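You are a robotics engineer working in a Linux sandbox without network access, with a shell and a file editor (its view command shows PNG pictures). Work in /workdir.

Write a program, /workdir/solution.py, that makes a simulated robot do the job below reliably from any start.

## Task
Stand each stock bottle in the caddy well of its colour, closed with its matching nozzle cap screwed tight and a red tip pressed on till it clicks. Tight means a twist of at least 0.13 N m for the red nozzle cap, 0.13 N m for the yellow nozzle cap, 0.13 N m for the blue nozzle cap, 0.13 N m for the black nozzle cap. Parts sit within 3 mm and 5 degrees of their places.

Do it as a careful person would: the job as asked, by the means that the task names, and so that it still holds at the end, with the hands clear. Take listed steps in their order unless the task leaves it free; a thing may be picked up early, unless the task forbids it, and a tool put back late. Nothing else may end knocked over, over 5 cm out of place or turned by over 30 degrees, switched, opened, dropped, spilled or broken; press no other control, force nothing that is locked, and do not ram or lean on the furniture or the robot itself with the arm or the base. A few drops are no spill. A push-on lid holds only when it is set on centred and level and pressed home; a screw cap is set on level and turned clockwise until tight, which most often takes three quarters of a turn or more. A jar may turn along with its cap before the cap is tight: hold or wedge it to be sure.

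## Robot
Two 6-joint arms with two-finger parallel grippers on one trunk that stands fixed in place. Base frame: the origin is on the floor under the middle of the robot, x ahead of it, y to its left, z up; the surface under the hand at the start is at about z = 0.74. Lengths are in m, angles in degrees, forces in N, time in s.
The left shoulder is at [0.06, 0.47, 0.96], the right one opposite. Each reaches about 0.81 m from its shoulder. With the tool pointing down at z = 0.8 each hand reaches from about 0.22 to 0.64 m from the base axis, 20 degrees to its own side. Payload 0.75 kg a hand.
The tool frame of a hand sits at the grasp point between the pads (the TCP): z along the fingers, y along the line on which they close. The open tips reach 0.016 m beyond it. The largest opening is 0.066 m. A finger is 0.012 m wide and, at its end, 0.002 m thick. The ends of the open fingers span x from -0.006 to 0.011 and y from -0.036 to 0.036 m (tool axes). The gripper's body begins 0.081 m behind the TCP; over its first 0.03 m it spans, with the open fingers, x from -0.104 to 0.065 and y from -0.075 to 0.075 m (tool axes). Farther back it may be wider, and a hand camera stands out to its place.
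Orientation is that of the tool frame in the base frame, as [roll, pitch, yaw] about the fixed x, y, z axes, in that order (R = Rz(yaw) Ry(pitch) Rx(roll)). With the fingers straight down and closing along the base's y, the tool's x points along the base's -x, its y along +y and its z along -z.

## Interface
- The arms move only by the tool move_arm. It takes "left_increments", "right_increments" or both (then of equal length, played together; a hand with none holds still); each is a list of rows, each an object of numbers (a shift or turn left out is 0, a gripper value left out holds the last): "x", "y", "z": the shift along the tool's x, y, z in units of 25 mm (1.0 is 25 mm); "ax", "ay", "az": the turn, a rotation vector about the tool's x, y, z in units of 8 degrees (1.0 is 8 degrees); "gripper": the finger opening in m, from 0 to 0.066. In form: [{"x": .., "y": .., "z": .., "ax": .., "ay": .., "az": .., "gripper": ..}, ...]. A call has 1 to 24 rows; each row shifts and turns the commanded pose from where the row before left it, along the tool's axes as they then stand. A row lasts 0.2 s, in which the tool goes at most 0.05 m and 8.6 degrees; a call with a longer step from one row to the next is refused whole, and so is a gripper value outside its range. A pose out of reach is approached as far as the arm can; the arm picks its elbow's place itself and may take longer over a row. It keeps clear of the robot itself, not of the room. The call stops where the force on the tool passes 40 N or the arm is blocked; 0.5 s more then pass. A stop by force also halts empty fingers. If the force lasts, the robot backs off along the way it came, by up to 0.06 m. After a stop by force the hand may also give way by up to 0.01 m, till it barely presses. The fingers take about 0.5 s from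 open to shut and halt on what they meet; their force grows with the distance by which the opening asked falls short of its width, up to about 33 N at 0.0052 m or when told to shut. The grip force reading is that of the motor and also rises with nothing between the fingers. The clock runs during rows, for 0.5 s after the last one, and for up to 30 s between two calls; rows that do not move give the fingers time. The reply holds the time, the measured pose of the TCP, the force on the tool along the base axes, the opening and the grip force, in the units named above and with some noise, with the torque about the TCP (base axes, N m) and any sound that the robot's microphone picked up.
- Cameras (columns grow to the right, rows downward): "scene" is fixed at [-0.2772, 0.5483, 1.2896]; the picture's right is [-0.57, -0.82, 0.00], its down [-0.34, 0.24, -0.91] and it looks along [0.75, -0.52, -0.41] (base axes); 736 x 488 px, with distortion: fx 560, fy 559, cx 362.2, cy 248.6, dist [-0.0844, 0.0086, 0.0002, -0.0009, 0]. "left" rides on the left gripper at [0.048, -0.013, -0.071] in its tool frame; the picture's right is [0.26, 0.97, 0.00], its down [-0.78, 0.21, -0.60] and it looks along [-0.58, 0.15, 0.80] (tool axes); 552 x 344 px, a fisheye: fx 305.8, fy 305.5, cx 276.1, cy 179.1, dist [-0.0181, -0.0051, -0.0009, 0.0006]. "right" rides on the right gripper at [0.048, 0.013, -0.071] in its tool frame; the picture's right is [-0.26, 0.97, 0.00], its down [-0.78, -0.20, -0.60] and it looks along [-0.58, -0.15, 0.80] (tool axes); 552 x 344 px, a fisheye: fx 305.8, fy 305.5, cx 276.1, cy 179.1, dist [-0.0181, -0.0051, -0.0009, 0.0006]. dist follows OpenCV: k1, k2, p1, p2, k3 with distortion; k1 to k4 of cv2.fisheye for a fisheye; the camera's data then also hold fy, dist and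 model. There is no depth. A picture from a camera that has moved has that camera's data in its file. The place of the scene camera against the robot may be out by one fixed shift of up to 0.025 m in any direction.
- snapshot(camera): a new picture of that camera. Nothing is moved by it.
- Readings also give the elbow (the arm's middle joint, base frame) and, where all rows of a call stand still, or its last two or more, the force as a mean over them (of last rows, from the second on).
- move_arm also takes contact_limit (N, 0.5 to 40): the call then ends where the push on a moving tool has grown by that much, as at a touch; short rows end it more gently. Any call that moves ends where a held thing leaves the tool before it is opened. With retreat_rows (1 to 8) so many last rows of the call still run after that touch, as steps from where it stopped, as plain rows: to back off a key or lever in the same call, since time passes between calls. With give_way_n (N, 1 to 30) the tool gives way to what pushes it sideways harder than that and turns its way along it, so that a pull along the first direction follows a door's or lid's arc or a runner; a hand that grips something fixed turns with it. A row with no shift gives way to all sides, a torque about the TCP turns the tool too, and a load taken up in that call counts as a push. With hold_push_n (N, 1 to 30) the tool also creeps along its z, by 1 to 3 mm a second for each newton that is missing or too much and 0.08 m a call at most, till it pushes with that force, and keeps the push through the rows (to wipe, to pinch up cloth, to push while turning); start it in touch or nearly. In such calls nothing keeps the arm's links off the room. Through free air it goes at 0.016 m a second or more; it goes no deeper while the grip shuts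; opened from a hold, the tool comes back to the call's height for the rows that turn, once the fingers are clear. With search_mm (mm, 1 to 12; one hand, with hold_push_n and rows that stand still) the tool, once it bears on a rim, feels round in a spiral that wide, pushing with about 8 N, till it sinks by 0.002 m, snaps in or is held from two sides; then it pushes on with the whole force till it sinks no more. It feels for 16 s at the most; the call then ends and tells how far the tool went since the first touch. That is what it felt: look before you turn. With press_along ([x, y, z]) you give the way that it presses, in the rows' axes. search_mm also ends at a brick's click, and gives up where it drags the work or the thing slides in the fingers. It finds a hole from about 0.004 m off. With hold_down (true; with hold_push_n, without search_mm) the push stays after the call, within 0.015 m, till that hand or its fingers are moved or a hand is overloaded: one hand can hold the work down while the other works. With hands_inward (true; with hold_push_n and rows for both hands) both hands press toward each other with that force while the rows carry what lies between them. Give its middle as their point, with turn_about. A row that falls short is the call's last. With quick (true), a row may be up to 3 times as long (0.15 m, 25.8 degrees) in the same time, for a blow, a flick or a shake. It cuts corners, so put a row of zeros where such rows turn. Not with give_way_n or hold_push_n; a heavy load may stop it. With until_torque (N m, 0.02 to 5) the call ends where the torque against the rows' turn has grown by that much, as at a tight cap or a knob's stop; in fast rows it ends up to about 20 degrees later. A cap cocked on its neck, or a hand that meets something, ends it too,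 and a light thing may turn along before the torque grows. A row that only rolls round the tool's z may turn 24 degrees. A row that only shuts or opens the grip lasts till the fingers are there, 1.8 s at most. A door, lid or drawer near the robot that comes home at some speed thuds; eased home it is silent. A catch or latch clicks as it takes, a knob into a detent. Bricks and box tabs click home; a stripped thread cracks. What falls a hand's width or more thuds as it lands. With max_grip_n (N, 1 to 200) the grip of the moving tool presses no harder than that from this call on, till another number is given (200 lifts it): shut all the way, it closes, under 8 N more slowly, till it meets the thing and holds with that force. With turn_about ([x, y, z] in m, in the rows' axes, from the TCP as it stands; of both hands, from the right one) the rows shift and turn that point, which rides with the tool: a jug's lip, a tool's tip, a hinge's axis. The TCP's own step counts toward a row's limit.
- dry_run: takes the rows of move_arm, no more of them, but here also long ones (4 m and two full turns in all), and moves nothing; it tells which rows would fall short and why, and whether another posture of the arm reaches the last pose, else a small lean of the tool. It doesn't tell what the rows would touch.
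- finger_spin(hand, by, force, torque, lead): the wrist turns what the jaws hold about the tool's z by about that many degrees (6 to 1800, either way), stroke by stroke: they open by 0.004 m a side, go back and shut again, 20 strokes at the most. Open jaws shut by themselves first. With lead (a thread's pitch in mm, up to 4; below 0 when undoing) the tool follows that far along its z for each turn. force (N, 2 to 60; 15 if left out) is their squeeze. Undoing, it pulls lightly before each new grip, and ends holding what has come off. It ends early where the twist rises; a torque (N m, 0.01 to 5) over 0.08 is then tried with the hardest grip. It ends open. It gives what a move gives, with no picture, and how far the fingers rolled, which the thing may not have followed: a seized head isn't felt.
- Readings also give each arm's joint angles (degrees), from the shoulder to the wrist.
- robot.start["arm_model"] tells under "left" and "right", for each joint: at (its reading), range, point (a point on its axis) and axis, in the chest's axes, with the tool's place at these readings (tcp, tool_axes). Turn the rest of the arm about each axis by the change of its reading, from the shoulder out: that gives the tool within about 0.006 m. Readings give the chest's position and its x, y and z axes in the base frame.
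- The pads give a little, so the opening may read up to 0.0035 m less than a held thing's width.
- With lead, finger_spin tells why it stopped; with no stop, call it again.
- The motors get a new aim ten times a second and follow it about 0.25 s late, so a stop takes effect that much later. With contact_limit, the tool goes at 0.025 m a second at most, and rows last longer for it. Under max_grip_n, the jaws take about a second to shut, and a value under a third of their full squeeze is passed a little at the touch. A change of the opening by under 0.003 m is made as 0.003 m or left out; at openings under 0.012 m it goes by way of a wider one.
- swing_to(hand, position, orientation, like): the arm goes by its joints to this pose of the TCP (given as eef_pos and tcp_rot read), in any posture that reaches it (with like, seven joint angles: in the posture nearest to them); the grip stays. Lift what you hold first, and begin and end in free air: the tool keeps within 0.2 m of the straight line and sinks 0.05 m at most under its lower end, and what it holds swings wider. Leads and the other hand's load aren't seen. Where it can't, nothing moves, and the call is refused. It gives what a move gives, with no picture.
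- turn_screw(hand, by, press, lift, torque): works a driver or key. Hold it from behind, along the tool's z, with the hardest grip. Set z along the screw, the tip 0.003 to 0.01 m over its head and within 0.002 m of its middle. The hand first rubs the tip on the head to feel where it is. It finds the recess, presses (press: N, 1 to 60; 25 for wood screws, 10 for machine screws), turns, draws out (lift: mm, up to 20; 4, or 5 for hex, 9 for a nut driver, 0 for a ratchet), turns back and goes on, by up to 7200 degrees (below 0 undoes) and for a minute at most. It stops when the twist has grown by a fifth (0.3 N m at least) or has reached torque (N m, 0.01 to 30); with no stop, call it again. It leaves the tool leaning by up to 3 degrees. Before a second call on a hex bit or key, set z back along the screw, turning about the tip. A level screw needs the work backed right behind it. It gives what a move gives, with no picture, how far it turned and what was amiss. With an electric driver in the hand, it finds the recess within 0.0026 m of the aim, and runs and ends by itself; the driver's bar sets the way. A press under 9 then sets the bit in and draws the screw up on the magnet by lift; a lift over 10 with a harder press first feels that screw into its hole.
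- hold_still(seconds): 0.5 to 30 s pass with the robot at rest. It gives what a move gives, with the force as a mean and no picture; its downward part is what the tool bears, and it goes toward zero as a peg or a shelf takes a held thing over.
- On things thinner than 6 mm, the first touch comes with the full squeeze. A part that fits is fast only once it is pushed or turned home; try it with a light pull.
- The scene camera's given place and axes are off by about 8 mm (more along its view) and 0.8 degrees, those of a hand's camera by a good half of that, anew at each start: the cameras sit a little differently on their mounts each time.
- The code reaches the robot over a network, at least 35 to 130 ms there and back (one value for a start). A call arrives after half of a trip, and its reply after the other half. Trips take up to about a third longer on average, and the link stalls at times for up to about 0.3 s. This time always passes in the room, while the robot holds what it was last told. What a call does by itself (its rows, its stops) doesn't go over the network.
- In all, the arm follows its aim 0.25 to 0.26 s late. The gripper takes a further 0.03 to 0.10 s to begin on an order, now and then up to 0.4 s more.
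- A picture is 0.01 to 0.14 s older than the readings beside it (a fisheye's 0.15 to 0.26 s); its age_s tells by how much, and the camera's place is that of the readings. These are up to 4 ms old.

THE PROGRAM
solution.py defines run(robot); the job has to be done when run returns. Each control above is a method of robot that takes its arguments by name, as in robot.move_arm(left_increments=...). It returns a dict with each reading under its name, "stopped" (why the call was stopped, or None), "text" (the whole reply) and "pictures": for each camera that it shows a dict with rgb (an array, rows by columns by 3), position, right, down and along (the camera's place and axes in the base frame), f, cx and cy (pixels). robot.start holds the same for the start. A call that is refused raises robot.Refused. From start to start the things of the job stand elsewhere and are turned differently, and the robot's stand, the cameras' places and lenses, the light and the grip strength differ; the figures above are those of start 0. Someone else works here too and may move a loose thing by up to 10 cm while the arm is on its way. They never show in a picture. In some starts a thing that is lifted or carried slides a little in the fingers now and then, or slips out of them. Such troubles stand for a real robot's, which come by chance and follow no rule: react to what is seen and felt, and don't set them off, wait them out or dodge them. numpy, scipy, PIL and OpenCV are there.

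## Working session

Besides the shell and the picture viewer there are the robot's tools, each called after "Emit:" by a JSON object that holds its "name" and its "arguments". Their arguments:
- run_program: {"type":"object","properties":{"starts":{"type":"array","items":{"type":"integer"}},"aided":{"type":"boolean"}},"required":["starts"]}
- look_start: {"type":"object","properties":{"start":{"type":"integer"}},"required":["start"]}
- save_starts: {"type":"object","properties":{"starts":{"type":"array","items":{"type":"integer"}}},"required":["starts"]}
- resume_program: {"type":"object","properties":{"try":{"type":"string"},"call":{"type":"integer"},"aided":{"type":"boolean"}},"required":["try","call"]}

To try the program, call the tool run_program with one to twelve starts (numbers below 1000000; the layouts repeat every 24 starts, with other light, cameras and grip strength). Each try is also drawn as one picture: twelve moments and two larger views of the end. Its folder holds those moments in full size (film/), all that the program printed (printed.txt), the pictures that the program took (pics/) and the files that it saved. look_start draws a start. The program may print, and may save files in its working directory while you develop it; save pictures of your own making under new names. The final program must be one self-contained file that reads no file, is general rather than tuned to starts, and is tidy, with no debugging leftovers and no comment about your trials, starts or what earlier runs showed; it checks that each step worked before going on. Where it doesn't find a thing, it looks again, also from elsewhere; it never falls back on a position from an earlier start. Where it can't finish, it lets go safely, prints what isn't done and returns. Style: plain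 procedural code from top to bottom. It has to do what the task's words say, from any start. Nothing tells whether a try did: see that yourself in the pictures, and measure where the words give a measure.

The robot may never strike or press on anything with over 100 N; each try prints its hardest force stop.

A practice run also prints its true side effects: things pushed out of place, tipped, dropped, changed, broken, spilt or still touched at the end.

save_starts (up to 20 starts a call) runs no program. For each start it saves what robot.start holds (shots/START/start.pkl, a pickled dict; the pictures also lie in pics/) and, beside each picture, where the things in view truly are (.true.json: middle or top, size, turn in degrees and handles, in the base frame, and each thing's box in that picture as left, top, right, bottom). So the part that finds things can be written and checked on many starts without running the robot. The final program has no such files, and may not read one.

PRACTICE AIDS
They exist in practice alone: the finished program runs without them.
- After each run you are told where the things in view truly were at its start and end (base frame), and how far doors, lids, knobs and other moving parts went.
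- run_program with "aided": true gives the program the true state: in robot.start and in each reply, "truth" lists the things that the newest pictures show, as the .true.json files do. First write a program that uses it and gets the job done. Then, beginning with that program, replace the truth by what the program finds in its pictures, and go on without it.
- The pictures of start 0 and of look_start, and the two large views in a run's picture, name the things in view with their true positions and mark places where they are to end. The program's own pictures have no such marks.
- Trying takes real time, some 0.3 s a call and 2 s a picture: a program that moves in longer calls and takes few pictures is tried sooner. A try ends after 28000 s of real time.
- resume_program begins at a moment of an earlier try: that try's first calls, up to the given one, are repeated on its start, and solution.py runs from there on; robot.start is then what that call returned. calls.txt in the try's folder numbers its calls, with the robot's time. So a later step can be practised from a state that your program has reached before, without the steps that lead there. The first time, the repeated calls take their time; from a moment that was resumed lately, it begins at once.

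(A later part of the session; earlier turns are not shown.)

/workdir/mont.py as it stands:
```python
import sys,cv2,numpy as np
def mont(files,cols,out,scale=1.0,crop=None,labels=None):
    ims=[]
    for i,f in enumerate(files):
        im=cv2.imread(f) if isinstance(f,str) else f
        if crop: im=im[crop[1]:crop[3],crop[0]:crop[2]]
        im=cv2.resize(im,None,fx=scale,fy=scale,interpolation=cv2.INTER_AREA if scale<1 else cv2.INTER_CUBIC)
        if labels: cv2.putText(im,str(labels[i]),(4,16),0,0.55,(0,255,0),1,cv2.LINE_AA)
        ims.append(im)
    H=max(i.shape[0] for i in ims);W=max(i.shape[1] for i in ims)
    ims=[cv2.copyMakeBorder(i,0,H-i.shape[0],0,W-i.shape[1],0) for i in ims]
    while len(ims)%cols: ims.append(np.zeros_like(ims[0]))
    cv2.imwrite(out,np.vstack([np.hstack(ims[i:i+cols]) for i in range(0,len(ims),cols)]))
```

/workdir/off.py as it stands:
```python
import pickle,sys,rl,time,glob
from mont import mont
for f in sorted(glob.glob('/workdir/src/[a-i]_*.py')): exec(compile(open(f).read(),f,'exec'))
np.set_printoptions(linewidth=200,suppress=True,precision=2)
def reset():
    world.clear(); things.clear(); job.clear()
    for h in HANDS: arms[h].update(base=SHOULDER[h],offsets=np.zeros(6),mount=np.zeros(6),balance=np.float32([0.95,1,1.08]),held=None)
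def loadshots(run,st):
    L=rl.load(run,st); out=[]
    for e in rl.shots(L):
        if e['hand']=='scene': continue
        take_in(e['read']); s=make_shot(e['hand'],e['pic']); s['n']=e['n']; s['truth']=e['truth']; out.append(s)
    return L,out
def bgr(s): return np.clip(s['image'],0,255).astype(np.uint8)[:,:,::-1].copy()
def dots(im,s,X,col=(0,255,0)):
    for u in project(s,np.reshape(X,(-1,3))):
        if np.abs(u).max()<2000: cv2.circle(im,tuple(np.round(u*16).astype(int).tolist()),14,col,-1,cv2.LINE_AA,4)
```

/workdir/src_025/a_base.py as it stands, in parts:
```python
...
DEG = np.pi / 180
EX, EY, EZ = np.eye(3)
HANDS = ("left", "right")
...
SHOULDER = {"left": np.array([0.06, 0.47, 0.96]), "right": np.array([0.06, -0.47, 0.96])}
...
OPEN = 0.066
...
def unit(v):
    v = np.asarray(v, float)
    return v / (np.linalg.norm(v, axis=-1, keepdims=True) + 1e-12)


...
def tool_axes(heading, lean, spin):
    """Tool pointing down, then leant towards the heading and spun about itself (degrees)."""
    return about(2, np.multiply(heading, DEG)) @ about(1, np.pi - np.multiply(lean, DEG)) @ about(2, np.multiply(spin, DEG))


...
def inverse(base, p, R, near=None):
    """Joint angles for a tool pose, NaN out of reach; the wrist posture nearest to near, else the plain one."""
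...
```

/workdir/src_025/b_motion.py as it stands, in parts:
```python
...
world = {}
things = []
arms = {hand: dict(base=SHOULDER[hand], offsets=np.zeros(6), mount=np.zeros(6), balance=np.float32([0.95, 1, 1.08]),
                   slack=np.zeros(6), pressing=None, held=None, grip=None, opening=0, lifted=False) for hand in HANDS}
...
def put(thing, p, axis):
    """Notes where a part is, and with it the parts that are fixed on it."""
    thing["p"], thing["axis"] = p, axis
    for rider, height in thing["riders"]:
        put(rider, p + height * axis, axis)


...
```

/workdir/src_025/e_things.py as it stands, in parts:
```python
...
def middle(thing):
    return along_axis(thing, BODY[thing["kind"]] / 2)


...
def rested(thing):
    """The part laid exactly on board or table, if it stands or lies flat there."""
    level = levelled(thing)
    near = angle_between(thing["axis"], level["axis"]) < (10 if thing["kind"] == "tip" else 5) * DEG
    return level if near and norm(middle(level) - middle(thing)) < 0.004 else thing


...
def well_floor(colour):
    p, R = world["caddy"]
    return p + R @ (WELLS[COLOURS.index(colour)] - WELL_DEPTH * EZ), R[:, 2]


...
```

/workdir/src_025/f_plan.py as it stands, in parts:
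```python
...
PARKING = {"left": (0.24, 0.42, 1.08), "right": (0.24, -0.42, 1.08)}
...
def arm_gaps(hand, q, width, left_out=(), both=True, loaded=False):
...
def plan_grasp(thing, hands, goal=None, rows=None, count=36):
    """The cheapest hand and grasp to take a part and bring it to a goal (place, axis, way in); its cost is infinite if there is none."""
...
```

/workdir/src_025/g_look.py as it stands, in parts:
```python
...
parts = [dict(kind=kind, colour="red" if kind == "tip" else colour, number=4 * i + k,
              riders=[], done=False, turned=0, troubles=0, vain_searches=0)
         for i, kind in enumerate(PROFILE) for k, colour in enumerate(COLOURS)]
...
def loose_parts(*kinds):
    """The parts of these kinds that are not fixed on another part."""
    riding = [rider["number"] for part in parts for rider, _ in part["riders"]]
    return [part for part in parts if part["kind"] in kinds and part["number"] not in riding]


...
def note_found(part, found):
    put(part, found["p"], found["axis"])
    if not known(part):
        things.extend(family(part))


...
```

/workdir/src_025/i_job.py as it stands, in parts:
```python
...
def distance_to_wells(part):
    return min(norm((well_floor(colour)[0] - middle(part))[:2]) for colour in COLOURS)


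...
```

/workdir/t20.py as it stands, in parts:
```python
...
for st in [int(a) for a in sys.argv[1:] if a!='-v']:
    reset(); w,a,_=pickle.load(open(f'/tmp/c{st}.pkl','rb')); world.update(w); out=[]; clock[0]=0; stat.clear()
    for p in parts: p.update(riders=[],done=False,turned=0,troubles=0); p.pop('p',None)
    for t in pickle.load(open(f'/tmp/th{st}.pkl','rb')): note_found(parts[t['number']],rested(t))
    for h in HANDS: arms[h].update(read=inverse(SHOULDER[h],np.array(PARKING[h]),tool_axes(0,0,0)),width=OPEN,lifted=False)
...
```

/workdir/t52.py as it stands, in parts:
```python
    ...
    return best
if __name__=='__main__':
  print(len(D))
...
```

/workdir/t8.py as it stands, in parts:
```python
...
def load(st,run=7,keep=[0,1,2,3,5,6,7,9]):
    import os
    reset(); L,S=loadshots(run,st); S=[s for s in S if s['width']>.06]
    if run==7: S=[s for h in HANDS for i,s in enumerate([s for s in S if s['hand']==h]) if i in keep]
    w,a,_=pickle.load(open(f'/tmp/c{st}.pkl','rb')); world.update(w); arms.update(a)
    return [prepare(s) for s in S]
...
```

View /workdir/v/a.png

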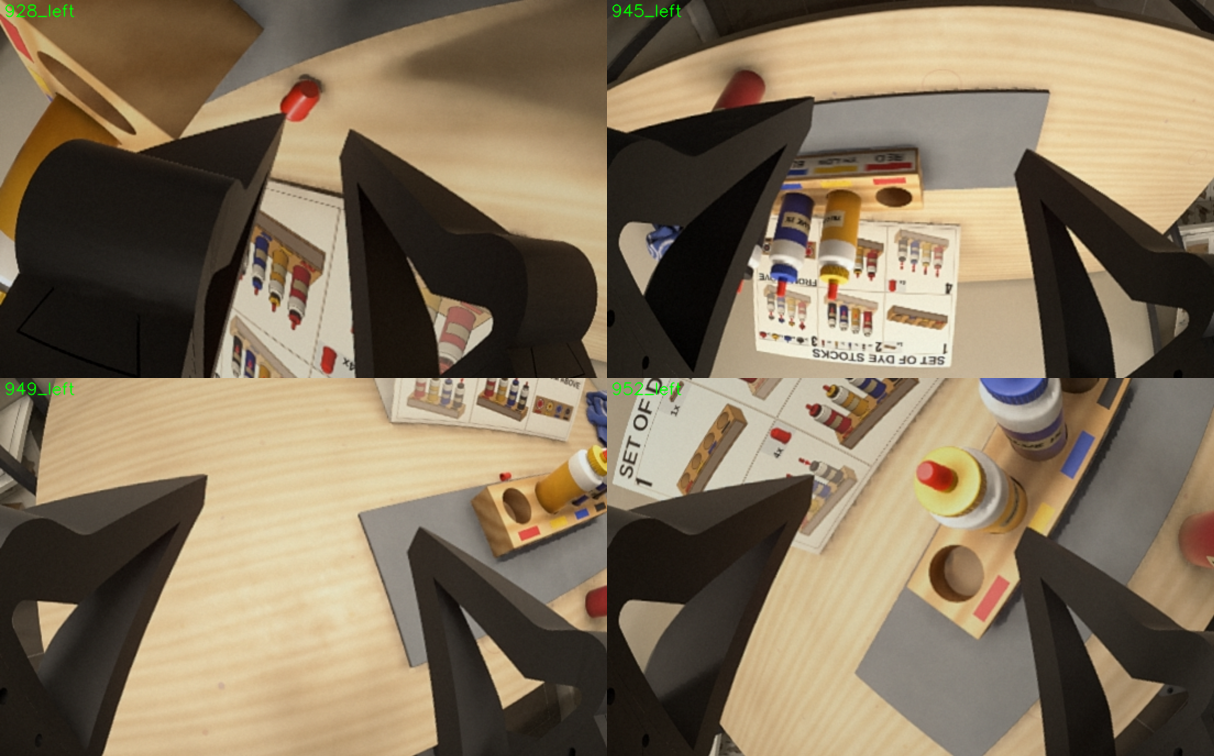

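```bash
cd /workdir && cat > t61.py <<'E'
exec(open('off.py').read())
def setup(st):
    reset(); w,a,_=pickle.load(open(f'/tmp/c{st}.pkl','rb')); world.update(w)
    for p in parts: p.update(riders=[],done=False,turned=0,troubles=0); p.pop('p',None)
    for t in pickle.load(open(f'/tmp/th{st}.pkl','rb')): note_found(parts[t['number']],rested(t))
    for h in HANDS: arms[h].update(read=inverse(SHOULDER[h],np.array(PARKING[h]),tool_axes(0,0,0)),width=OPEN,lifted=False)
def show(t,goal=None):
    pl=plan_grasp(t,HANDS,goal); return '%s %.1f roll%.0f lean%.0f'%(pl['hand'][0],pl['cost'],np.arcsin(pl['R'][2,1])/DEG,np.arccos(-pl['R'][2,2])/DEG)
if __name__=='__main__':
  for st in map(int,sys.argv[1:]):
    setup(st); print('L',st%24)
    tips=loose_parts('tip'); goal=(np.array([.36,-.06,.93]),EZ,.024*EZ)
    now=[(show(t),show(t,goal)) for t in tips]
    for b in loose_parts('bottle'): put(b,*well_floor(b['colour']))
    for t,n in zip(tips,now):
        things[:]=loose_parts('bottle')+[t]
        print('  ',np.round(middle(t),3),'d %.2f'%distance_to_wells(t),n,'| filled',show(t),show(t,goal))
E
./py t61.py 58 48 49 50 51 52 53 54 55 56 57 59 & ./py t61.py 84 85 86 87 88 89 90 91 92 93 94 95 > /tmp/o2 2>&1; wait; cat /tmp/o2; ls /tmp/c*.pkl
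```

```text
L 10
   [ 0.39 -0.02  0.75] d 0.17 ('r 2.6 roll0 lean27', 'r 3.2 roll0 lean27') | filled r 2.6 roll0 lean27 r 3.2 roll0 lean27
   [0.47 0.   0.76] d 0.09 ('r 6.1 roll10 lean13', 'r 6.2 roll10 lean13') | filled r 8.0 roll-20 lean21 r 8.5 roll20 lean21
   [0.42 0.01 0.76] d 0.14 ('l 2.5 roll-0 lean18', 'l 2.7 roll-0 lean18') | filled l 3.3 roll0 lean8 l 3.9 roll0 lean8
   [0.62 0.12 0.75] d 0.07 ('l inf roll0 lean51', 'l inf roll0 lean51') | filled l 42.6 roll15 lean40 l 44.4 roll15 lean40
L 0
   [0.39 0.01 0.76] d 0.12 ('l 1.8 roll-0 lean27', 'r 2.2 roll-0 lean18') | filled l 1.8 roll-0 lean27 r 2.2 roll-0 lean18
   [0.39 0.12 0.76] d 0.11 ('l 7.3 roll-0 lean37', 'l 11.5 roll20 lean21') | filled l 4.6 roll-10 lean13 l 4.6 roll-10 lean13
   [0.36 0.09 0.76] d 0.15 ('l 2.0 roll-0 lean18', 'l 2.2 roll-0 lean18') | filled l 2.1 roll-0 lean8 l 2.2 roll-0 lean8
   [ 0.46 -0.2   0.76] d 0.09 ('r 2.8 roll-0 lean18', 'r 2.9 roll-0 lean18') | filled r 3.7 roll0 lean35 r 4.2 roll0 lean35
L 1
   [0.29 0.1  0.75] d 0.23 ('l inf roll0 lean51', 'l inf roll0 lean51') | filled l 2.3 roll-0 lean18 l 2.5 roll-0 lean18
   [0.34 0.02 0.76] d 0.16 ('l inf roll0 lean51', 'l inf roll0 lean51') | filled l 2.3 roll-0 lean8 l 2.3 roll-0 lean8
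   [ 0.31 -0.03  0.76] d 0.10 ('l inf roll0 lean51', 'l inf roll0 lean51') | filled r 5.8 roll0 lean7 l 6.5 roll-0 lean22
   [ 0.33 -0.22  0.76] d 0.09 ('l inf roll0 lean51', 'l inf roll0 lean51') | filled r 7.6 roll-0 lean37 r 9.0 roll20 lean21
L 2
   [0.42 0.11 0.76] d 0.09 ('l 23.5 roll20 lean29', 'l 23.8 roll20 lean29') | filled l 6.7 roll0 lean22 l 7.1 roll-0 lean22
   [ 0.38 -0.15  0.76] d 0.13 ('r 1.9 roll-0 lean27', 'r 2.2 roll-0 lean18') | filled r 1.9 roll-0 lean27 r 2.2 roll-0 lean18
   [0.42 0.07 0.76] d 0.08 ('l 10.1 roll10 lean12', 'l 10.9 roll10 lean12') | filled l 7.7 roll-20 lean21 l 7.7 roll-20 lean21
   [ 0.43 -0.02  0.76] d 0.08 ('r 10.1 roll-10 lean24', 'r 10.6 roll-20 lean21') | filled r 10.7 roll-20 lean21 l 10.9 roll-20 lean21
L 3
   [ 0.42 -0.16  0.76] d 0.08 ('r 6.3 roll-0 lean22', 'r 7.7 roll10 lean12') | filled r 6.7 roll-0 lean22 r 8.2 roll10 lean12
   [0.36 0.05 0.76] d 0.14 ('l 2.1 roll-0 lean18', 'l 2.3 roll-0 lean18') | filled l 2.0 roll-0 lean18 l 2.2 roll-0 lean18
   [ 0.4  -0.02  0.76] d 0.11 ('r 1.9 roll-0 lean27', 'r 2.3 roll-0 lean18') | filled r 1.9 roll-0 lean27 r 2.2 roll-0 lean18
   [ 0.35 -0.    0.75] d 0.16 ('r 4.2 roll0 lean49', 'l 4.9 roll0 lean49') | filled r 4.2 roll0 lean49 l 4.8 roll0 lean49
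L 4
   [0.38 0.11 0.76] d 0.12 ('l 5.0 roll10 lean20', 'l 5.2 roll10 lean20') | filled l 4.8 roll-0 lean7 l 4.9 roll-0 lean7
   [ 0.38 -0.01  0.76] d 0.12 ('l 2.6 roll-0 lean8', 'l 2.7 roll-0 lean8') | filled l 4.0 roll0 lean8 l 4.1 roll-0 lean8
   [ 0.38 -0.15  0.76] d 0.12 ('r 1.9 roll-0 lean27', 'r 2.2 roll-0 lean18') | filled r 1.9 roll-0 lean27 r 2.2 roll-0 lean18
   [0.41 0.02 0.76] d 0.08 ('r 6.0 roll-0 lean22', 'l 6.1 roll-0 lean7') | filled r 6.9 roll0 lean22 l 8.1 roll0 lean22
L 5
   [0.37 0.1  0.76] d 0.13 ('l 2.0 roll-0 lean18', 'l 2.2 roll-0 lean8') | filled l 2.2 roll-0 lean18 l 2.3 roll-0 lean8
   [0.37 0.   0.76] d 0.13 ('r 2.2 roll-0 lean18', 'r 2.4 roll-0 lean18') | filled r 3.2 roll0 lean8 r 3.9 roll0 lean8
   [ 0.34 -0.12  0.75] d 0.17 ('r 2.5 roll-0 lean18', 'r 2.6 roll-0 lean18') | filled r 2.5 roll-0 lean18 r 2.6 roll-0 lean18
   [0.42 0.11 0.76] d 0.09 ('l 6.3 roll10 lean13', 'l 6.9 roll10 lean13') | filled l 6.8 roll-10 lean13 l 6.9 roll-10 lean13
L 6
   [ 0.35 -0.01  0.76] d 0.16 ('l 2.0 roll-0 lean27', 'l 2.3 roll-0 lean18') | filled l 1.8 roll-0 lean27 l 2.3 roll-0 lean18
   [0.39 0.08 0.76] d 0.14 ('l 2.9 roll0 lean8', 'l 3.5 roll0 lean8') | filled l 2.0 roll-0 lean27 l 2.3 roll-0 lean18
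   [ 0.34 -0.15  0.76] d 0.16 ('r 1.9 roll-0 lean18', 'r 2.1 roll-0 lean18') | filled r 2.3 roll-0 lean8 r 2.4 roll-0 lean8
   [ 0.4  -0.01  0.76] d 0.11 ('r 2.0 roll-0 lean27', 'r 2.3 roll-0 lean18') | filled r 1.9 roll-0 lean27 r 2.2 roll-0 lean18
L 7
   [0.46 0.14 0.76] d 0.10 ('l 8.9 roll-10 lean12', 'l 8.9 roll-10 lean12') | filled l 1.9 roll-0 lean27 l 2.3 roll-0 lean18
   [ 0.45 -0.08  0.76] d 0.11 ('r 2.6 roll-0 lean8', 'r 2.7 roll-0 lean8') | filled r 4.7 roll0 lean8 r 5.4 roll0 lean8
   [0.41 0.13 0.76] d 0.14 ('l 9.8 roll-30 lean31', 'l 9.8 roll-30 lean31') | filled l 2.1 roll-0 lean27 l 2.3 roll-0 lean18
   [0.41 0.03 0.76] d 0.14 ('l 1.8 roll-0 lean27', 'l 2.3 roll-0 lean18') | filled l 1.8 roll-0 lean27 l 2.3 roll-0 lean18
L 8
   [ 0.36 -0.02  0.76] d 0.11 ('r 2.0 roll-0 lean27', 'r 2.2 roll-0 lean18') | filled r 1.9 roll-0 lean27 r 2.2 roll-0 lean18
   [ 0.31 -0.02  0.76] d 0.16 ('l 2.2 roll-0 lean18', 'r 2.3 roll-0 lean8') | filled r 2.3 roll-0 lean8 r 2.3 roll-0 lean8
   [0.38 0.11 0.76] d 0.11 ('l 2.5 roll-0 lean27', 'l 3.2 roll-0 lean27') | filled l 4.5 roll10 lean13 l 4.6 roll10 lean13
   [0.34 0.06 0.76] d 0.13 ('r 5.6 roll-0 lean22', 'l 5.8 roll-0 lean7') | filled l 2.3 roll-0 lean27 l 2.5 roll-0 lean8
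L 9
   [0.37 0.09 0.76] d 0.20 ('l 1.7 roll-0 lean27', 'l 2.2 roll-0 lean18') | filled l 1.7 roll-0 lean27 l 2.2 roll-0 lean18
   [0.4  0.05 0.76] d 0.15 ('r 2.0 roll-0 lean27', 'l 2.4 roll-0 lean8') | filled r 2.0 roll-0 lean27 l 2.4 roll-0 lean8
   [ 0.4  -0.05  0.76] d 0.13 ('r 1.8 roll-0 lean27', 'r 2.2 roll-0 lean18') | filled r 1.8 roll-0 lean27 r 2.2 roll-0 lean18
   [0.58 0.17 0.75] d 0.10 ('l 6.5 roll0 lean18', 'l 7.2 roll0 lean18') | filled l 5.0 roll-0 lean27 l 5.7 roll-0 lean27
L 11
   [ 0.43 -0.04  0.76] d 0.12 ('r 2.1 roll-0 lean27', 'r 2.4 roll-0 lean18') | filled r 2.1 roll-0 lean27 r 2.5 roll-0 lean18
   [0.45 0.12 0.76] d 0.10 ('l 2.7 roll-0 lean35', 'l 3.3 roll-0 lean35') | filled l 1.8 roll-0 lean27 l 2.2 roll-0 lean18
   [0.48 0.07 0.76] d 0.08 ('l 3.7 roll-0 lean27', 'l 4.4 roll-0 lean27') | filled l 2.1 roll-0 lean27 l 2.7 roll-0 lean27
   [ 0.5  -0.19  0.76] d 0.08 ('r 1.9 roll-0 lean27', 'r 2.3 roll-0 lean18') | filled r 1.9 roll-0 lean27 r 2.4 roll-0 lean27
L 12
   [ 0.38 -0.14  0.75] d 0.17 ('r 2.1 roll-0 lean18', 'r 2.2 roll-0 lean18') | filled r 2.1 roll-0 lean18 r 2.2 roll-0 lean18
   [ 0.45 -0.13  0.76] d 0.11 ('r 2.4 roll-0 lean18', 'r 2.5 roll-0 lean8') | filled r 4.4 roll-10 lean13 r 4.5 roll-10 lean13
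   [ 0.42 -0.09  0.76] d 0.14 ('r 1.9 roll-0 lean27', 'r 2.2 roll-0 lean18') | filled r 1.8 roll-0 lean27 r 2.2 roll-0 lean18
   [ 0.44 -0.26  0.76] d 0.12 ('r 1.7 roll-0 lean27', 'r 2.1 roll-0 lean18') | filled r 1.7 roll-0 lean27 r 2.2 roll-0 lean27
L 13
   [ 0.39 -0.14  0.76] d 0.11 ('r 2.8 roll-0 lean20', 'r 2.8 roll-0 lean20') | filled r 2.5 roll-0 lean47 r 2.8 roll-0 lean20
   [ 0.34 -0.15  0.75] d 0.16 ('r 2.7 roll-0 lean18', 'r 2.9 roll-0 lean18') | filled r 2.7 roll-0 lean18 r 2.9 roll-0 lean18
   [ 0.33 -0.01  0.75] d 0.17 ('l 2.6 roll-0 lean18', 'l 2.8 roll-0 lean18') | filled l 2.4 roll-0 lean27 l 2.6 roll-0 lean18
   [ 0.36 -0.27  0.76] d 0.15 ('r 1.6 roll-0 lean27', 'r 2.0 roll-0 lean18') | filled r 1.6 roll-0 lean27 r 2.0 roll-0 lean18
L 14
   [0.4  0.11 0.76] d 0.09 ('l 5.7 roll-10 lean13', 'l 5.7 roll-10 lean13') | filled l 2.3 roll-0 lean27 l 2.6 roll-0 lean18
   [0.36 0.01 0.76] d 0.13 ('r 2.1 roll-0 lean18', 'r 2.3 roll-0 lean18') | filled r 3.1 roll0 lean8 r 3.8 roll0 lean8
   [ 0.39 -0.05  0.76] d 0.11 ('r 2.5 roll-0 lean8', 'r 2.6 roll-0 lean8') | filled r 5.4 roll-10 lean13 r 5.7 roll-0 lean7
   [ 0.52 -0.19  0.76] d 0.06 ('r 12.1 roll10 lean38', 'r 13.1 roll20 lean21') | filled r 12.5 roll10 lean38 r 14.0 roll20 lean21
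L 15
   [ 0.37 -0.08  0.76] d 0.14 ('r 2.0 roll-0 lean18', 'r 2.2 roll-0 lean18') | filled r 2.9 roll-0 lean8 r 3.0 roll-0 lean8
   [ 0.42 -0.06  0.76] d 0.09 ('r 1.9 roll-0 lean27', 'r 2.3 roll-0 lean18') | filled r 1.8 roll-0 lean27 r 2.3 roll-0 lean18
   [ 0.42 -0.2   0.76] d 0.08 ('r 5.8 roll-0 lean7', 'r 6.0 roll-0 lean7') | filled r 6.8 roll0 lean22 r 7.8 roll10 lean12
   [ 0.31 -0.05  0.75] d 0.19 ('r 1.8 roll-0 lean18', 'r 2.0 roll-0 lean18') | filled r 1.9 roll-0 lean18 r 2.1 roll-0 lean18
Traceback (most recent call last):
  File "/workdir/t61.py", line 11, in <module>
    setup(st); print('L',st%24)
    ~~~~~^^^^
  File "/workdir/t61.py", line 3, in setup
    reset(); w,a,_=pickle.load(open(f'/tmp/c{st}.pkl','rb')); world.update(w)
                               ~~~~^^^^^^^^^^^^^^^^^^^^^^^^
FileNotFoundError: [Errno 2] No such file or directory: '/tmp/c88.pkl'
/tmp/c48.pkl
/tmp/c49.pkl
/tmp/c50.pkl
/tmp/c51.pkl
/tmp/c52.pkl
/tmp/c53.pkl
/tmp/c54.pkl
/tmp/c55.pkl
/tmp/c56.pkl
/tmp/c57.pkl
/tmp/c58.pkl
/tmp/c59.pkl
/tmp/c73.pkl
/tmp/c84.pkl
/tmp/c85.pkl
/tmp/c86.pkl
/tmp/c87.pkl
/tmp/c89.pkl
/tmp/c90.pkl
/tmp/c91.pkl
/tmp/c92.pkl
/tmp/c93.pkl
/tmp/c94.pkl
/tmp/c95.pkl
/tmp/cal48.pkl
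/tmp/cal49.pkl
/tmp/cal50.pkl
/tmp/cal51.pkl
/tmp/cal52.pkl
/tmp/cal53.pkl
/tmp/cal54.pkl
/tmp/cal55.pkl
/tmp/cal56.pkl
/tmp/cal57.pkl
/tmp/cal58.pkl
/tmp/cal59.pkl
/tmp/capstats.pkl
/tmp/cols.pkl
```

```bash
cd /workdir && for d in runs/0*_start{10,34,58,82,106,130,154,178,202}; do [ -f $d/trace.txt ] && { echo == $d; grep -n "shut\|!!\|lay_handier\|stand_in_well\|UNSETTLED" $d/trace.txt | grep -B1 -A2 "cost [1-9][0-9]\|!!" | cut -c1-170 | head -40; }; done
```

```text
== runs/018_start106
290:705 1358 ...  UNSETTLED [4.  3.6 2.7] F[10.   5.7 15. ] o19.4  
291:706 1359 ...  shut left [12. -49. 13.0 18] cost 36.5 e [2.1 2.3 2.1] F[ 4.7  6.  15.7] o11.0   32.8
301:728 1402 . stand_in_well red bottle0
304:736 1414 ...  shut left [130. -20. 6.0 65] cost 0.4 e [ 0.5 -1.6  0.5] F[-2.1  4.1  1.7] o49.5   32.9
329:789 1490 ... !! the caddy is not where it was
347:861 1627 . stand_in_well red bottle0
350:872 1645 ...  shut left [130. -40. 6.0 65] cost 0.4 e [ 0.9 -1.   1. ] F[-2.7  3.6 -0.2] o49.5   32.9
== runs/021_start154
422:731 1428 ...  UNSETTLED [3.6 3.4 2.1] F[1.6 1.  7.3] o18.9  
423:732 1430 ...  shut left [12. -53. 14.5 19] cost 38.6 e [1.9 1.9 1.2] F[ 3.2 -0.3  4.8] o10.7   22.9
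433:751 1468 . stand_in_well red bottle0
436:761 1483 ...  shut left [130. -19. 6.0 65] cost 0.4 e [-1.3  2.2  0.2] F[ 2.9 -4.7 -0.3] o49.9   22.6
== runs/022_start178
370:721 1478 ...  UNSETTLED [2.  1.5 2.2] F[ 4.1 -0.9 -1.2] o18.1  
371:722 1479 ...  shut left [9. -49. 14.0 18] cost 35.3 e [-0.1 -1.1  2.6] F[ 3.7 -1.4 -0.6] o11.1   25.5
381:742 1522 . stand_in_well red bottle0
384:750 1534 ...  shut left [129. -20. 6.0 65] cost 0.4 e [ 1.  -1.3 -0.4] F[-2.7  2.5  1.1] o50.0   26.4
```

```bash
cd /workdir && for st in 89 90 91 92 93 94 95; do ./py t61.py $st; done 2>&1 | awk '/^L/{l=$0} /inf|[lr] [1-9][0-9]\./{print l, $0}'; ./py t20.py 58; cat src/e_things.py | head -80
```

```text
58 L10 done 4 sim 974 cpu 156 {'plan_grasp': 205, 'plan_station': 15, 'find_way': 12, 'looks': 56, 'plan_view': 4} 
    blab:L130/-40=1 @375,-109 c:R8/0=2 blab:L90/-85=1 t:R11/-85=7 blab:R130/-20=0 
    blub:L130/-40=1 @375,-109 c:R8/0=2 blub:L90/-85=1 t:L11/-75=4 blub:L130/-85=1 
    yelb:L130/-40=1 @375,-109 c:R8/0=2 yelb:L90/-85=1 t:L11/-100=9 norelay yelb:L130/-40=0 
    redb:L130/-20=0 @360,-64 c:R8/0=2 redb:L90/-85=0 norelay NOWAY NOWAY t:L15/-53=45 redb:L130/-20=0


# ---------------------------------------------------------------- finding the parts

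def along_axis(thing, height):
    return thing["p"] + height * thing["axis"]


def middle(thing):
    return along_axis(thing, BODY[thing["kind"]] / 2)


def length(thing):
    return PROFILE[thing["kind"]][-1, 0]


def hull_points(thing, count=16):
    rings = [ring_directions(count) * radius + EZ * height for height, radius in PROFILE[thing["kind"]][1:-1]]
    return thing["p"] + np.vstack(rings) @ turn_onto(EZ, thing["axis"]).T


def beyond_edge(fixture, half, points):
    return (np.abs((points - world[fixture][0]) @ world[fixture][1])[..., :2] - half).max(-1)


def ground(points):
    return np.where(beyond_edge("board", BOARD_HALF, points) < 0, BOARD_Z, TABLE_Z)


def resting_height(kind, axis):
    """How high the middle of a part with this axis is over its lowest point."""
    height, radius = PROFILE[kind].T
    return np.max((BODY[kind] / 2 - height) * axis[2] + radius * norm(axis[:2]))


def outline(thing, eye, spacing):
    """The outline of a part as seen from eye: points, tangents, outward directions, and which bound its colour."""
    profile, a = PROFILE[thing["kind"]], thing["axis"]
    level = (eye - thing["p"]) @ a
    toward = eye - along_axis(thing, level)
    frame = np.array([unit(toward), np.cross(a, unit(toward)), a])
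    view = (eye - thing["p"]) @ frame.T
    normals = unit(np.diff(profile, axis=0)) * [1, -1]
    limits = normals[:, 0] * profile[:-1, 1] - normals[:, 1] * (level - profile[:-1, 0])
    parts = []
    for k, ((sideways, upward), (height, radius)) in enumerate(zip(normals, profile)):
        if abs(limits[k]) < sideways * view[0]:
            for angle in np.arccos(limits[k] / (sideways * view[0])) * np.array([1, -1]):
                out = np.array([np.cos(angle), np.sin(angle), 0])
                points, tangents = line_points(*[z * EZ + r * out for z, r in profile[k:k + 2]], spacing)
                parts.append((points, tangents, 0 * points + sideways * out + upward * EZ))
        if radius > 0:
            out = ring_directions(int(2 * np.pi * radius / spacing) + 6)
            below, above = (normals[j, 0] * view[0] * out[:, 0] > limits[j] for j in (k - 1, k))
            painted = thing["kind"] == "bottle" and abs(height - BODY["bottle"]) < 1e-6
            out, mean = out[above if painted else below != above], (0, 1) if painted else normals[k - 1] + normals[k]
            parts.append((height * EZ + radius * out, np.cross(EZ, out), mean[0] * out + mean[1] * EZ))
    points, tangents, outward = map(np.vstack, zip(*parts))
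    rays = points[:, None] + unit(view - points)[:, None] * np.linspace(-2, 2, 20)[:, None] * RADIUS[thing["kind"]]
    within = norm(rays[..., :2]) < np.interp(rays[..., 2], *profile[1:-1].T, left=0, right=0) - 0.0008
    shown = ~within.any(1) | ((outward[:, 2] == 1) & (outward[:, 0] == 0))
    coloured = (points[:, 2] < BODY["bottle"] + 1e-6)[shown]
    return thing["p"] + points[shown] @ frame, tangents[shown] @ frame, outward[shown] @ frame, coloured


def view_of(thing, shot):
    """The clear view of a shot, without what stands between the camera and this part."""
    clear, (p, R) = shot["clear"].copy(), world["caddy"]
    for other in other_things(thing):
        if norm(middle(other) - shot["at"]) < norm(middle(thing) - shot["at"]):
            blot(clear, shot, hull_points(other), 1)
    ends = (np.array([middle(thing), shot["at"]]) - p) @ R
    if not ((ends > [*CADDY_HALF, 0]).all(0).any() or (ends[:, :2] < -CADDY_HALF).all(0).any()):
        blot(clear, shot, caddy_corners(), 1)
    return clear


def thing_misses(thing, shot, clear, reach):
    """The edge misses along a part's outline; also which points bound its colour, its contrast there, and how fully each point counts."""
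    radius, pixel = RADIUS[thing["kind"]], norm(middle(thing) - shot["at"]) / shot["focus"][0]
```

```bash
cd /workdir && sed -n 30,75p src/a_base.py && cat > t62.py <<'E'
from t61 import *
def endwise():
    return np.array([(0.01, 90, skew, depth, width, 4+600*(depth-0.012)) for skew in (90,-90) for depth in (0.012,0.013,0.014) for width in (0.03,0.027)])
def sh(t,rows,count=36):
    pl=plan_grasp(t,HANDS,None,rows,count); R=pl['R']; q=inverse(SHOULDER[pl['hand']],pl['p'],R)
    g=arm_gaps(pl['hand'],q,pl['opening'],[t],False)
    return '%s %.1f roll%.0f lean%.0f d%.0f o%.0f q%s gaps%s'%(pl['hand'][0],pl['cost'],np.arcsin(R[2,1])/DEG,np.arccos(-R[2,2])/DEG,pl['depth']*1000,pl['opening']*1000,np.round(q/DEG),np.round(g[:6]*1000,1))
setup(58); tips=loose_parts('tip'); t=tips[3]; print(world['caddy'],world['board'],t['p'],t['axis'])
for b in loose_parts('bottle'): put(b,*well_floor(b['colour']))
put(parts[0],np.array([.36,-.06,.74]),EZ)
things[:]=loose_parts('bottle')+[t]
print('cross',sh(t,None)); print('end',sh(t,endwise(),37))
for xy,a in (((.613,.036),5),((.622,.115),0),((.622,.115),60),((.622,.115),90),((.622,.115),120),((.622,.115),150),((.62,.08),30)):
    ax=np.array([np.cos(a*DEG),np.sin(a*DEG),-.05]); t.update(axis=unit(ax),p=np.r_[xy,.746]-.01*ax)
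    print(xy,a,'\n  cross',sh(t,None),'\n  end',sh(t,endwise(),37))
E
./py t62.py
```

```text
FINGER_ROOT = np.array([[22, 5.5, -40], [19.2, 26.7, -40], [-12.5, 26.7, -40], [-21.5, 5.5, -40]]) / 1000
FINGER_HEEL = np.array([[33, 6, -52], [31, 42, -52], [-26, 42, -80], [-30, 6, -70], [30, 42, -68]]) / 1000

TABLE_Z = 0.74
BOARD_HALF = np.array([0.32, 0.1])
BOARD_Z = 0.749
CADDY_HALF = np.array([0.152, 0.044])
CADDY_HEIGHT = 0.048
WELL_RADIUS = 0.0265
WELL_DEPTH = 0.04
WELLS = np.array([[k * 0.075, 0.008, 0.0] for k in (-1.5, -0.5, 0.5, 1.5)])
MARK_OFFSET = np.array([0.0, -0.04, 0.0])

# The parts are solids of revolution: height and radius along the outline, and the height of the coloured part.
PROFILE = {"bottle": np.array([[0, 0], [0, 22], [3.5, 25.2], [118, 25.3], [140, 25.3], [145.5, 21.5], [149, 15.4], [162, 15], [162, 0]]) / 1000,
           "cap": np.array([[0, 0], [0, 18.2], [1, 19.1], [13, 19.1], [15, 16.6], [15, 6.3], [20, 6], [20, 3.8], [33.5, 2], [33.5, 0]]) / 1000,
           "tip": np.array([[0, 0], [0, 7], [1, 7], [2.5, 6.1], [16.5, 5.7], [19, 4.2], [20, 2.5], [20, 0]]) / 1000}
RADIUS = {"bottle": 0.0254, "cap": 0.0188, "tip": 0.0062}
BODY = {"bottle": 0.118, "cap": 0.015, "tip": 0.02}
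# Heights on a bottle: of its cap when set on and when tight, and of the tip over the cap's lower edge.
CAP_SET, CAP_TIGHT, TIP_HOME = 0.1565, 0.152, 0.02
PITCH = 0.0037


# ---------------------------------------------------------------- geometry

def unit(v):
    v = np.asarray(v, float)
    return v / (np.linalg.norm(v, axis=-1, keepdims=True) + 1e-12)


def norm(v):
    return np.linalg.norm(v, axis=-1)


def wrap(a):
    return (a + np.pi) % (2 * np.pi) - np.pi


def turn(vector):
    return Rotation.from_rotvec(vector).as_matrix()


def turn_vector(R):
    return Rotation.from_matrix(R).as_rotvec()

(array([ 0.54, -0.01,  0.8 ]), array([[ 0.01,  1.  , -0.  ],
       [-1.  ,  0.01,  0.  ],
       [ 0.  ,  0.  ,  1.  ]])) (array([ 0.51, -0.01,  0.75]), array([[ 0.01,  1.  , -0.  ],
       [-1.  ,  0.01,  0.  ],
       [ 0.  ,  0.  ,  1.  ]])) [0.62 0.11 0.75] [-0.31  0.95 -0.05]
cross l 42.3 roll15 lean40 d14 o19 q[ -21.   68.   43.  -43.   56. -123.] gaps[-29.1  78.1 746.9  -1.2  -0.1  -2.1]
end l inf roll-3 lean90 d12 o30 q[-49.  87.  37. -77. -71.  51.] gaps[  0.7  40.6 641.5 -60.2 -69.2 -55.6]
(0.613, 0.036) 5 
  cross l inf roll0 lean51 d13 o19 q[-31.  nan  nan  nan  nan  nan] gaps[nan nan nan nan nan nan] 
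  end l inf roll-3 lean90 d12 o30 q[-23.  nan  nan  nan  nan  nan] gaps[nan nan nan nan nan nan]
(0.622, 0.115) 0 
  cross l 33.7 roll30 lean31 d15 o18 q[-25.  69.  37. -28.  57. 164.] gaps[-19.4  77.  728.4  -1.5   6.2   7. ] 
  end l inf roll-3 lean90 d12 o30 q[-14.  nan  nan  nan  nan  nan] gaps[nan nan nan nan nan nan]
(0.622, 0.115) 60 
  cross l 45.4 roll28 lean32 d14 o19 q[-25.  66.  44. -30.  51. 126.] gaps[-13.7  80.4 727.9  -2.6  -0.8   0.1] 
  end l inf roll-3 lean90 d12 o30 q[-33.  70.  80.  -4. -60.  -1.] gaps[ -2.4  76.2 728.2 -60.7 -69.7 -42.5]
(0.622, 0.115) 90 
  cross l 47.0 roll-16 lean45 d14 o19 q[-20.  68.  45. -51.  54. -68.] gaps[-30.6  77.4 747.5  -2.   -2.9  -1. ] 
  end l inf roll-3 lean90 d12 o30 q[-45.  75.  65. -53. -63.  28.] gaps[  4.4  70.2 668.  -60.7 -69.7 -59.5]
(0.622, 0.115) 120 
  cross l inf roll0 lean51 d13 o19 q[-24.  59.  68. -74.  28.  97.] gaps[ -2.   87.  735.1  -0.1  -4.4 -17.1] 
  end l inf roll-3 lean90 d12 o30 q[-51.  nan  nan  nan  nan  nan] gaps[nan nan nan nan nan nan]
(0.622, 0.115) 150 
  cross l inf roll0 lean51 d13 o19 q[-33.  55.  76. -45.  -3.  43.] gaps[ -1.   90.9 710.   -0.1  -4.3 -35.2] 
  end l inf roll-3 lean90 d12 o30 q[-50.  nan  nan  nan  nan  nan] gaps[nan nan nan nan nan nan]
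(0.62, 0.08) 30 
  cross l inf roll0 lean51 d13 o19 q[-24.  nan  nan  nan  nan  nan] gaps[nan nan nan nan nan nan] 
  end l inf roll-3 lean90 d12 o30 q[-24.  75.  65.  43. -58. -29.] gaps[-12.5  70.2 700.9 -60.7 -62.  -37.3]
```

```bash
cd /workdir && cp solution.py final_025.py && cat > solution.py <<'E'
import numpy as np, cv2
def rep(tag,r):
    print(tag,{k:r[k] for k in r if k.startswith('left_') and 'elbow' not in k})
    for t in r.get('truth') or []:
        if 'tip' in t['name'] and t.get('centre',[0,0,1])[2]<.8 or 'caddy' in t['name']: print('   ',t)
def run(robot):
    rep('start',robot.start)
    r=robot.snapshot(camera='left'); cv2.imwrite('a0.png',r['pictures']['left']['rgb'][:,:,::-1]); rep('snap',r)
    r=robot.snapshot(camera='scene'); cv2.imwrite('s0.png',r['pictures']['scene']['rgb'][:,:,::-1]); rep('scene',r)
    r=robot.move_arm(left_increments=[{'gripper':0.0}]); rep('shut',r)
    robot.hold_still(seconds=.5)
    r=robot.snapshot(camera='left'); cv2.imwrite('a1.png',r['pictures']['left']['rgb'][:,:,::-1]); rep('snap',r)
    print(robot.start.get('arm_model'))
E
./py - <<'E'
import pickle,glob
s=pickle.load(open(sorted(glob.glob('/workdir/shots/*/start.pkl'))[0],'rb'))
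for j in s['arm_model']['left']['joints'] if 'joints' in s['arm_model']['left'] else [s['arm_model']['left']]: print(j)
E
sed -n 75,191p src/a_base.py
```

```text
{'at': [51.97, 17.3, 0.0, 70.43, 0.0, 93.61, 51.7], 'range': [[-175.0, 175.0], [-104.0, 70.0], [0.0, 0.0], [2.0, 178.0], [-175.0, 175.0], [-105.0, 126.0], [-175.0, 175.0]], 'point': [[0.06, 0.47, -0.048], [0.06, 0.47, 0.0], [0.06, 0.47, 0.0], [0.15, 0.3549, 0.2687], [0.2731, 0.1975, 0.2766], [0.3347, 0.1188, 0.2806], [0.3331, 0.1207, 0.1759]], 'axis': [[0.0, 0.0, -1.0], [0.7877, 0.616, 0.0], [0.0, 0.0, 0.0], [0.7877, 0.616, 0.0], [-0.6156, 0.7871, -0.0396], [0.7877, 0.616, 0.0], [0.0145, -0.0185, 0.9997]], 'slides': [False, False, False, False, False, False, False], 'tcp': [0.3318, 0.1225, 0.0809], 'tool_axes': [[-0.9999, 0.0038, 0.0138], [0.0041, 0.9998, 0.0185], [-0.0137, 0.0185, -0.9997]]}


def about(axis, angle):
    """Rotation matrices about axis 0, 1 or 2, for one angle or an array of them."""
    angle = np.asarray(angle, float)
    i, j = (axis + 1) % 3, (axis + 2) % 3
    R = np.zeros(angle.shape + (3, 3))
    R[..., axis, axis] = 1
    R[..., i, i] = R[..., j, j] = np.cos(angle)
    R[..., j, i] = np.sin(angle)
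    R[..., i, j] = -R[..., j, i]
    return R


def turn_onto(a, b):
    """The least rotation that takes direction a to direction b."""
    axis = np.cross(a, b)
    if norm(axis) < 1e-9:
        axis = np.cross(a, EX if abs(a[0]) < 0.9 else EY) * 1e-9
    return turn(unit(axis * 1e6) * np.arctan2(norm(axis), np.dot(a, b)))


def angle_between(a, b):
    return np.arccos(np.clip(np.sum(unit(a) * unit(b), -1), -1, 1))


def tool_axes(heading, lean, spin):
    """Tool pointing down, then leant towards the heading and spun about itself (degrees)."""
    return about(2, np.multiply(heading, DEG)) @ about(1, np.pi - np.multiply(lean, DEG)) @ about(2, np.multiply(spin, DEG))


# ---------------------------------------------------------------- kinematics

def chain(base, q):
    """Elbow, wrist, TCP, tool axes and the six joint axes for joint angles q (any leading shape)."""
    q = np.asarray(q, float)
    waist = about(2, q[..., 0])
    upper = waist @ about(1, q[..., 1])
    fore = upper @ about(1, q[..., 2])
    rolled = fore @ about(2, q[..., 3])
    R = rolled @ about(1, q[..., 4]) @ about(2, q[..., 5])
    elbow = base + upper @ UPPER_ARM
    wrist = elbow + fore[..., 2] * FOREARM
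    axes = np.stack([waist[..., 2], waist[..., 1], waist[..., 1], fore[..., 2], rolled[..., 1], R[..., 2]], -2)
    return elbow, wrist, wrist + R[..., 2] * HAND_LENGTH, R, axes


def forward(base, q):
    return chain(base, q)[2:4]


def inverse(base, p, R, near=None):
    """Joint angles for a tool pose, NaN out of reach; the wrist posture nearest to near, else the plain one."""
    w = p - R[..., 2] * HAND_LENGTH - base
    length, offset = norm(UPPER_ARM), np.arctan2(UPPER_ARM[0], UPPER_ARM[2])
    c = (norm(w) ** 2 - length ** 2 - FOREARM ** 2) / (2 * length * FOREARM)
    bend = np.arccos(np.where(np.abs(c) < 1, c, np.nan))
    rise = np.arctan2(norm(w[..., :2]), w[..., 2]) - np.arctan2(FOREARM * np.sin(bend), length + FOREARM * np.cos(bend))
    waist = np.arctan2(w[..., 1], w[..., 0])
    M = np.swapaxes(about(2, waist) @ about(1, rise + bend), -1, -2) @ R
    roll = np.arctan2(M[..., 1, 2], M[..., 0, 2])
    pitch = np.arccos(np.clip(M[..., 2, 2], -1, 1))
    total = np.arctan2(M[..., 1, 0] - M[..., 0, 1], M[..., 0, 0] + M[..., 1, 1])
    a = np.stack([waist, rise - offset, bend + offset, roll, pitch, wrap(total - roll)], -1)
    b = np.stack([waist, rise - offset, bend + offset, wrap(roll + np.pi), -pitch, wrap(total - roll + np.pi)], -1)
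    if near is None:
        first = np.abs(a[..., 3]) <= np.pi / 2
    else:
        first = np.abs(a - near).sum(-1) <= np.abs(b - near).sum(-1)
    return np.where(first[..., None], a, b)


def joint_twists(base, q, origin):
    """How the point origin moves and turns with each joint: a 6 by 6 matrix, a column a joint."""
    elbow, wrist, _, _, axes = chain(base, q)
    points = np.array([base, base, elbow, wrist, wrist, wrist])
    return np.hstack([np.cross(axes, origin - points), axes]).T


def sag(q):
    """By how much each joint gives under the arm's own weight."""
    elbow, wrist, tcp, R, axes = chain(np.zeros(3), q)
    masses = [(1, 0.79, 0.68 * elbow), (2, 0.32, elbow + 0.35 * (wrist - elbow)),
              (3, 0.53, elbow + 0.87 * (wrist - elbow)), (5, 0.6, tcp + R @ [-0.008, 0, -0.11])]
    points = [np.zeros(3), np.zeros(3), elbow, wrist, wrist, wrist]
    return DROOP * [sum(axes[j] @ np.cross(at - points[j], -9.81 * kg * EZ) for last, kg, at in masses if j <= last)
                         for j in range(6)]


def stiction(q):
    """By how much each joint trails its aim before it moves."""
    return STICTION + STICTION_PER_SAG * np.abs(sag(q))


def joint_signs(hand):
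    return np.array([-1, 1, 1, -1, 1, -1] if hand == "left" else [1] * 6)


def read_pose(reply, hand):
    return np.array(reply[hand + "_eef_pos"], float), Rotation.from_euler("xyz", reply[hand + "_tcp_rot"], degrees=True).as_matrix()


def read_joints(reply, hand):
    """The joint angles that belong to the pose as read, which has more digits than the angles have."""
    coarse = np.array(reply[hand + "_joint angles"])[[0, 1, 3, 4, 5, 6]] * joint_signs(hand) * DEG
    p, R = read_pose(reply, hand)
    q = coarse.copy()
    for _ in range(2):
        at, axes = forward(SHOULDER[hand], q)
        J = joint_twists(SHOULDER[hand], q, at) * np.array([5, 5, 5, 1, 1, 1])[:, None]
        miss = np.r_[(p - at) * 5, turn_vector(R @ axes.T)]
        q += np.linalg.solve(J.T @ J + 0.02 * np.eye(6), J.T @ miss + 0.02 * (coarse - q))
    return q


def other_hand(hand):
    return HANDS[1 - HANDS.index(hand)]
```

Emit:
{"name": "resume_program", "arguments": {"try": "025_start226", "call": 874, "aided": true}}

```text
start 226: the program ran to its end; ended at 1731 s after 5 calls; force stops 0; side effects: none; picture: runs/026_start226/film.png
truly, at the start (base frame, m): bottle caddy middle [0.543, -0.015, 0.773], turned -90.0 degrees; red stock bottle middle [0.58, 0.302, 0.83], turned 13.0 degrees; yellow stock bottle middle [0.412, 0.293, 0.83], turned -131.0 degrees; blue stock bottle middle [0.555, 0.189, 0.83], turned -86.0 degrees; black stock bottle middle [0.423, 0.169, 0.83], turned -131.0 degrees; red nozzle cap middle [0.368, -0.306, 0.757], turned 133.0 degrees; red nozzle tip middle [0.384, -0.024, 0.746], turned 134.0 degrees; yellow nozzle cap middle [0.353, -0.219, 0.757], turned -30.0 degrees; red nozzle tip middle [0.468, 0.003, 0.755], turned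 -70.0 degrees; blue nozzle cap middle [0.455, -0.289, 0.766], turned -102.0 degrees; red nozzle tip middle [0.415, 0.006, 0.755], turned 43.0 degrees; black nozzle cap middle [0.579, -0.249, 0.766], turned -49.0 degrees; red nozzle tip middle [0.622, 0.115, 0.746], turned 30.0 degrees; grey work board middle [0.505, -0.015, 0.744], turned -90.0 degrees; stock leaflet middle [0.797, -0.023, 0.873], turned -99.0 degrees
truly, at the end (base frame, m): bottle caddy middle [0.543, -0.015, 0.773], turned -90.0 degrees; red stock bottle middle [0.361, -0.068, 0.821], turned -136.0 degrees; yellow stock bottle middle [0.551, 0.023, 0.838], turned -48.0 degrees; blue stock bottle middle [0.551, -0.052, 0.838], turned -148.0 degrees; black stock bottle middle [0.552, -0.127, 0.838], turned 99.0 degrees; red nozzle cap middle [0.361, -0.068, 0.908], turned 83.0 degrees; red nozzle tip middle [0.551, 0.023, 0.938], turned -54.0 degrees; yellow nozzle cap middle [0.551, 0.023, 0.925], turned -87.0 degrees; red nozzle tip middle [0.552, -0.127, 0.938], turned -173.0 degrees; blue nozzle cap middle [0.551, -0.052, 0.925], turned -160.0 degrees; red nozzle tip middle [0.551, -0.052, 0.938], turned -159.0 degrees; black nozzle cap middle [0.552, -0.127, 0.925], turned 113.0 degrees; red nozzle tip middle [0.613, 0.036, 0.746], turned 5.0 degrees; grey work board middle [0.505, -0.015, 0.744], turned -90.0 degrees; stock leaflet middle [0.797, -0.023, 0.873], turned -99.0 degrees
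 tip', 'centre': [0.613, 0.036, 0.746], 'size': [0.014, 0.014, 0.02], 'yaw': 5.0, 'tilt': 93, 'foot_top_z': [0.737, 0.755]}
shut {'left_eef_pos': [0.6261, 0.1287, 0.7619], 'left_tcp_rot': [-152.3, 40.7, 138.4], 'left_contact_force': [-3.7, 2.5, 5.6], 'left_mean force': [-4.39, 3.51, 6.09], 'left_torque': [0.01, 0.01, 0.0], 'left_opening': 0.0, 'left_gripper_force': 17.0, 'left_joint angles': [19.9, 68.2, 0.0, 45.3, 53.8, 53.0, -61.1]}
    {'name': 'bottle caddy', 'centre': [0.543, -0.015, 0.773], 'size': [0.304, 0.088, 0.048], 'yaw': -90.0, 'tilt': 0, 'foot_top_z': [0.749, 0.797]}
    {'name': 'red nozzle tip', 'centre': [0.613, 0.036, 0.746], 'size': [0.014, 0.014, 0.02], 'yaw': 5.0, 'tilt': 93, 'foot_top_z': [0.737, 0.755]}
snap {}
    {'name': 'bottle caddy', 'centre': [0.543, -0.015, 0.773], 'size': [0.304, 0.088, 0.048], 'yaw': -90.0, 'tilt': 0, 'foot_top_z': [0.749, 0.797]}
    {'name': 'red nozzle tip', 'centre': [0.613, 0.036, 0.746], 'size': [0.014, 0.014, 0.02], 'yaw': 5.0, 'tilt': 93, 'foot_top_z': [0.737, 0.755]}
{'left': {'at': [-41.96, 4.08, 0.0, 103.64, -0.07, 73.94, -41.79], 'range': [[-175.0, 175.0], [-104.0, 70.0], [0.0, 0.0], [2.0, 178.0], [-175.0, 175.0], [-105.0, 126.0], [-175.0, 175.0]], 'point': [[0.06, 0.47, -0.048], [0.06, 0.47, 0.0], [0.06, 0.47, 0.0], [0.12, 0.524, 0.295], [0.2617, 0.6514, 0.2341], [0.3325, 0.7151, 0.2037], [0.3302, 0.7131, 0.099]], 'axis': [[0.0, 0.0, -1.0], [-0.6687, 0.7436, 0.0], [0.0, 0.0, 0.0], [-0.6687, 0.7436, 0.0], [-0.7083, -0.6369, 0.3044], [-0.6684, 0.7438, 0.0011], [0.0224, 0.0186, 0.9996]], 'slides': [False, False, False, False, False, False, False], 'tcp': [0.3281, 0.7114, 0.004], 'tool_axes': [[-0.9998, -0.0033, 0.0217], [-0.0037, 0.9998, -0.0185], [-0.0216, -0.0186, -0.9996]]}, 'right': {'at': [44.52, 22.57, 0.0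, 75.24, 0.09, 83.42, 44.27], 'range': [[-175.0, 175.0], [-104.0, 70.0], [0.0, 0.0], [2.0, 178.0], [-175.0, 175.0], [-105.0, 126.0], [-175.0, 175.0]], 'point': [[0.06, -0.47, -0.0481], [0.06, -0.47, 0.0], [0.06, -0.47, 0.0], [0.1813, -0.3507, 0.2542], [0.3226, -0.2118, 0.227], [0.3932, -0.1423, 0.2135], [0.3915, -0.1438, 0.1087]], 'axis': [[0.0, 0.0, 1.0], [-0.7012, 0.713, 0.0], [0.0, 0.0, 0.0], [-0.7012, 0.713, 0.0], [0.7064, 0.6947, -0.1357], [-0.701, 0.7131, 0.0016], [-0.0164, -0.0138, -0.9998]], 'slides': [False, False, False, False, False, False, False], 'tcp': [0.39, -0.1451, 0.0138], 'tool_axes': [[-0.9999, -0.0033, 0.0156], [-0.0036, 0.9999, -0.0138], [-0.0156, -0.0138, -0.9998]]}}
```

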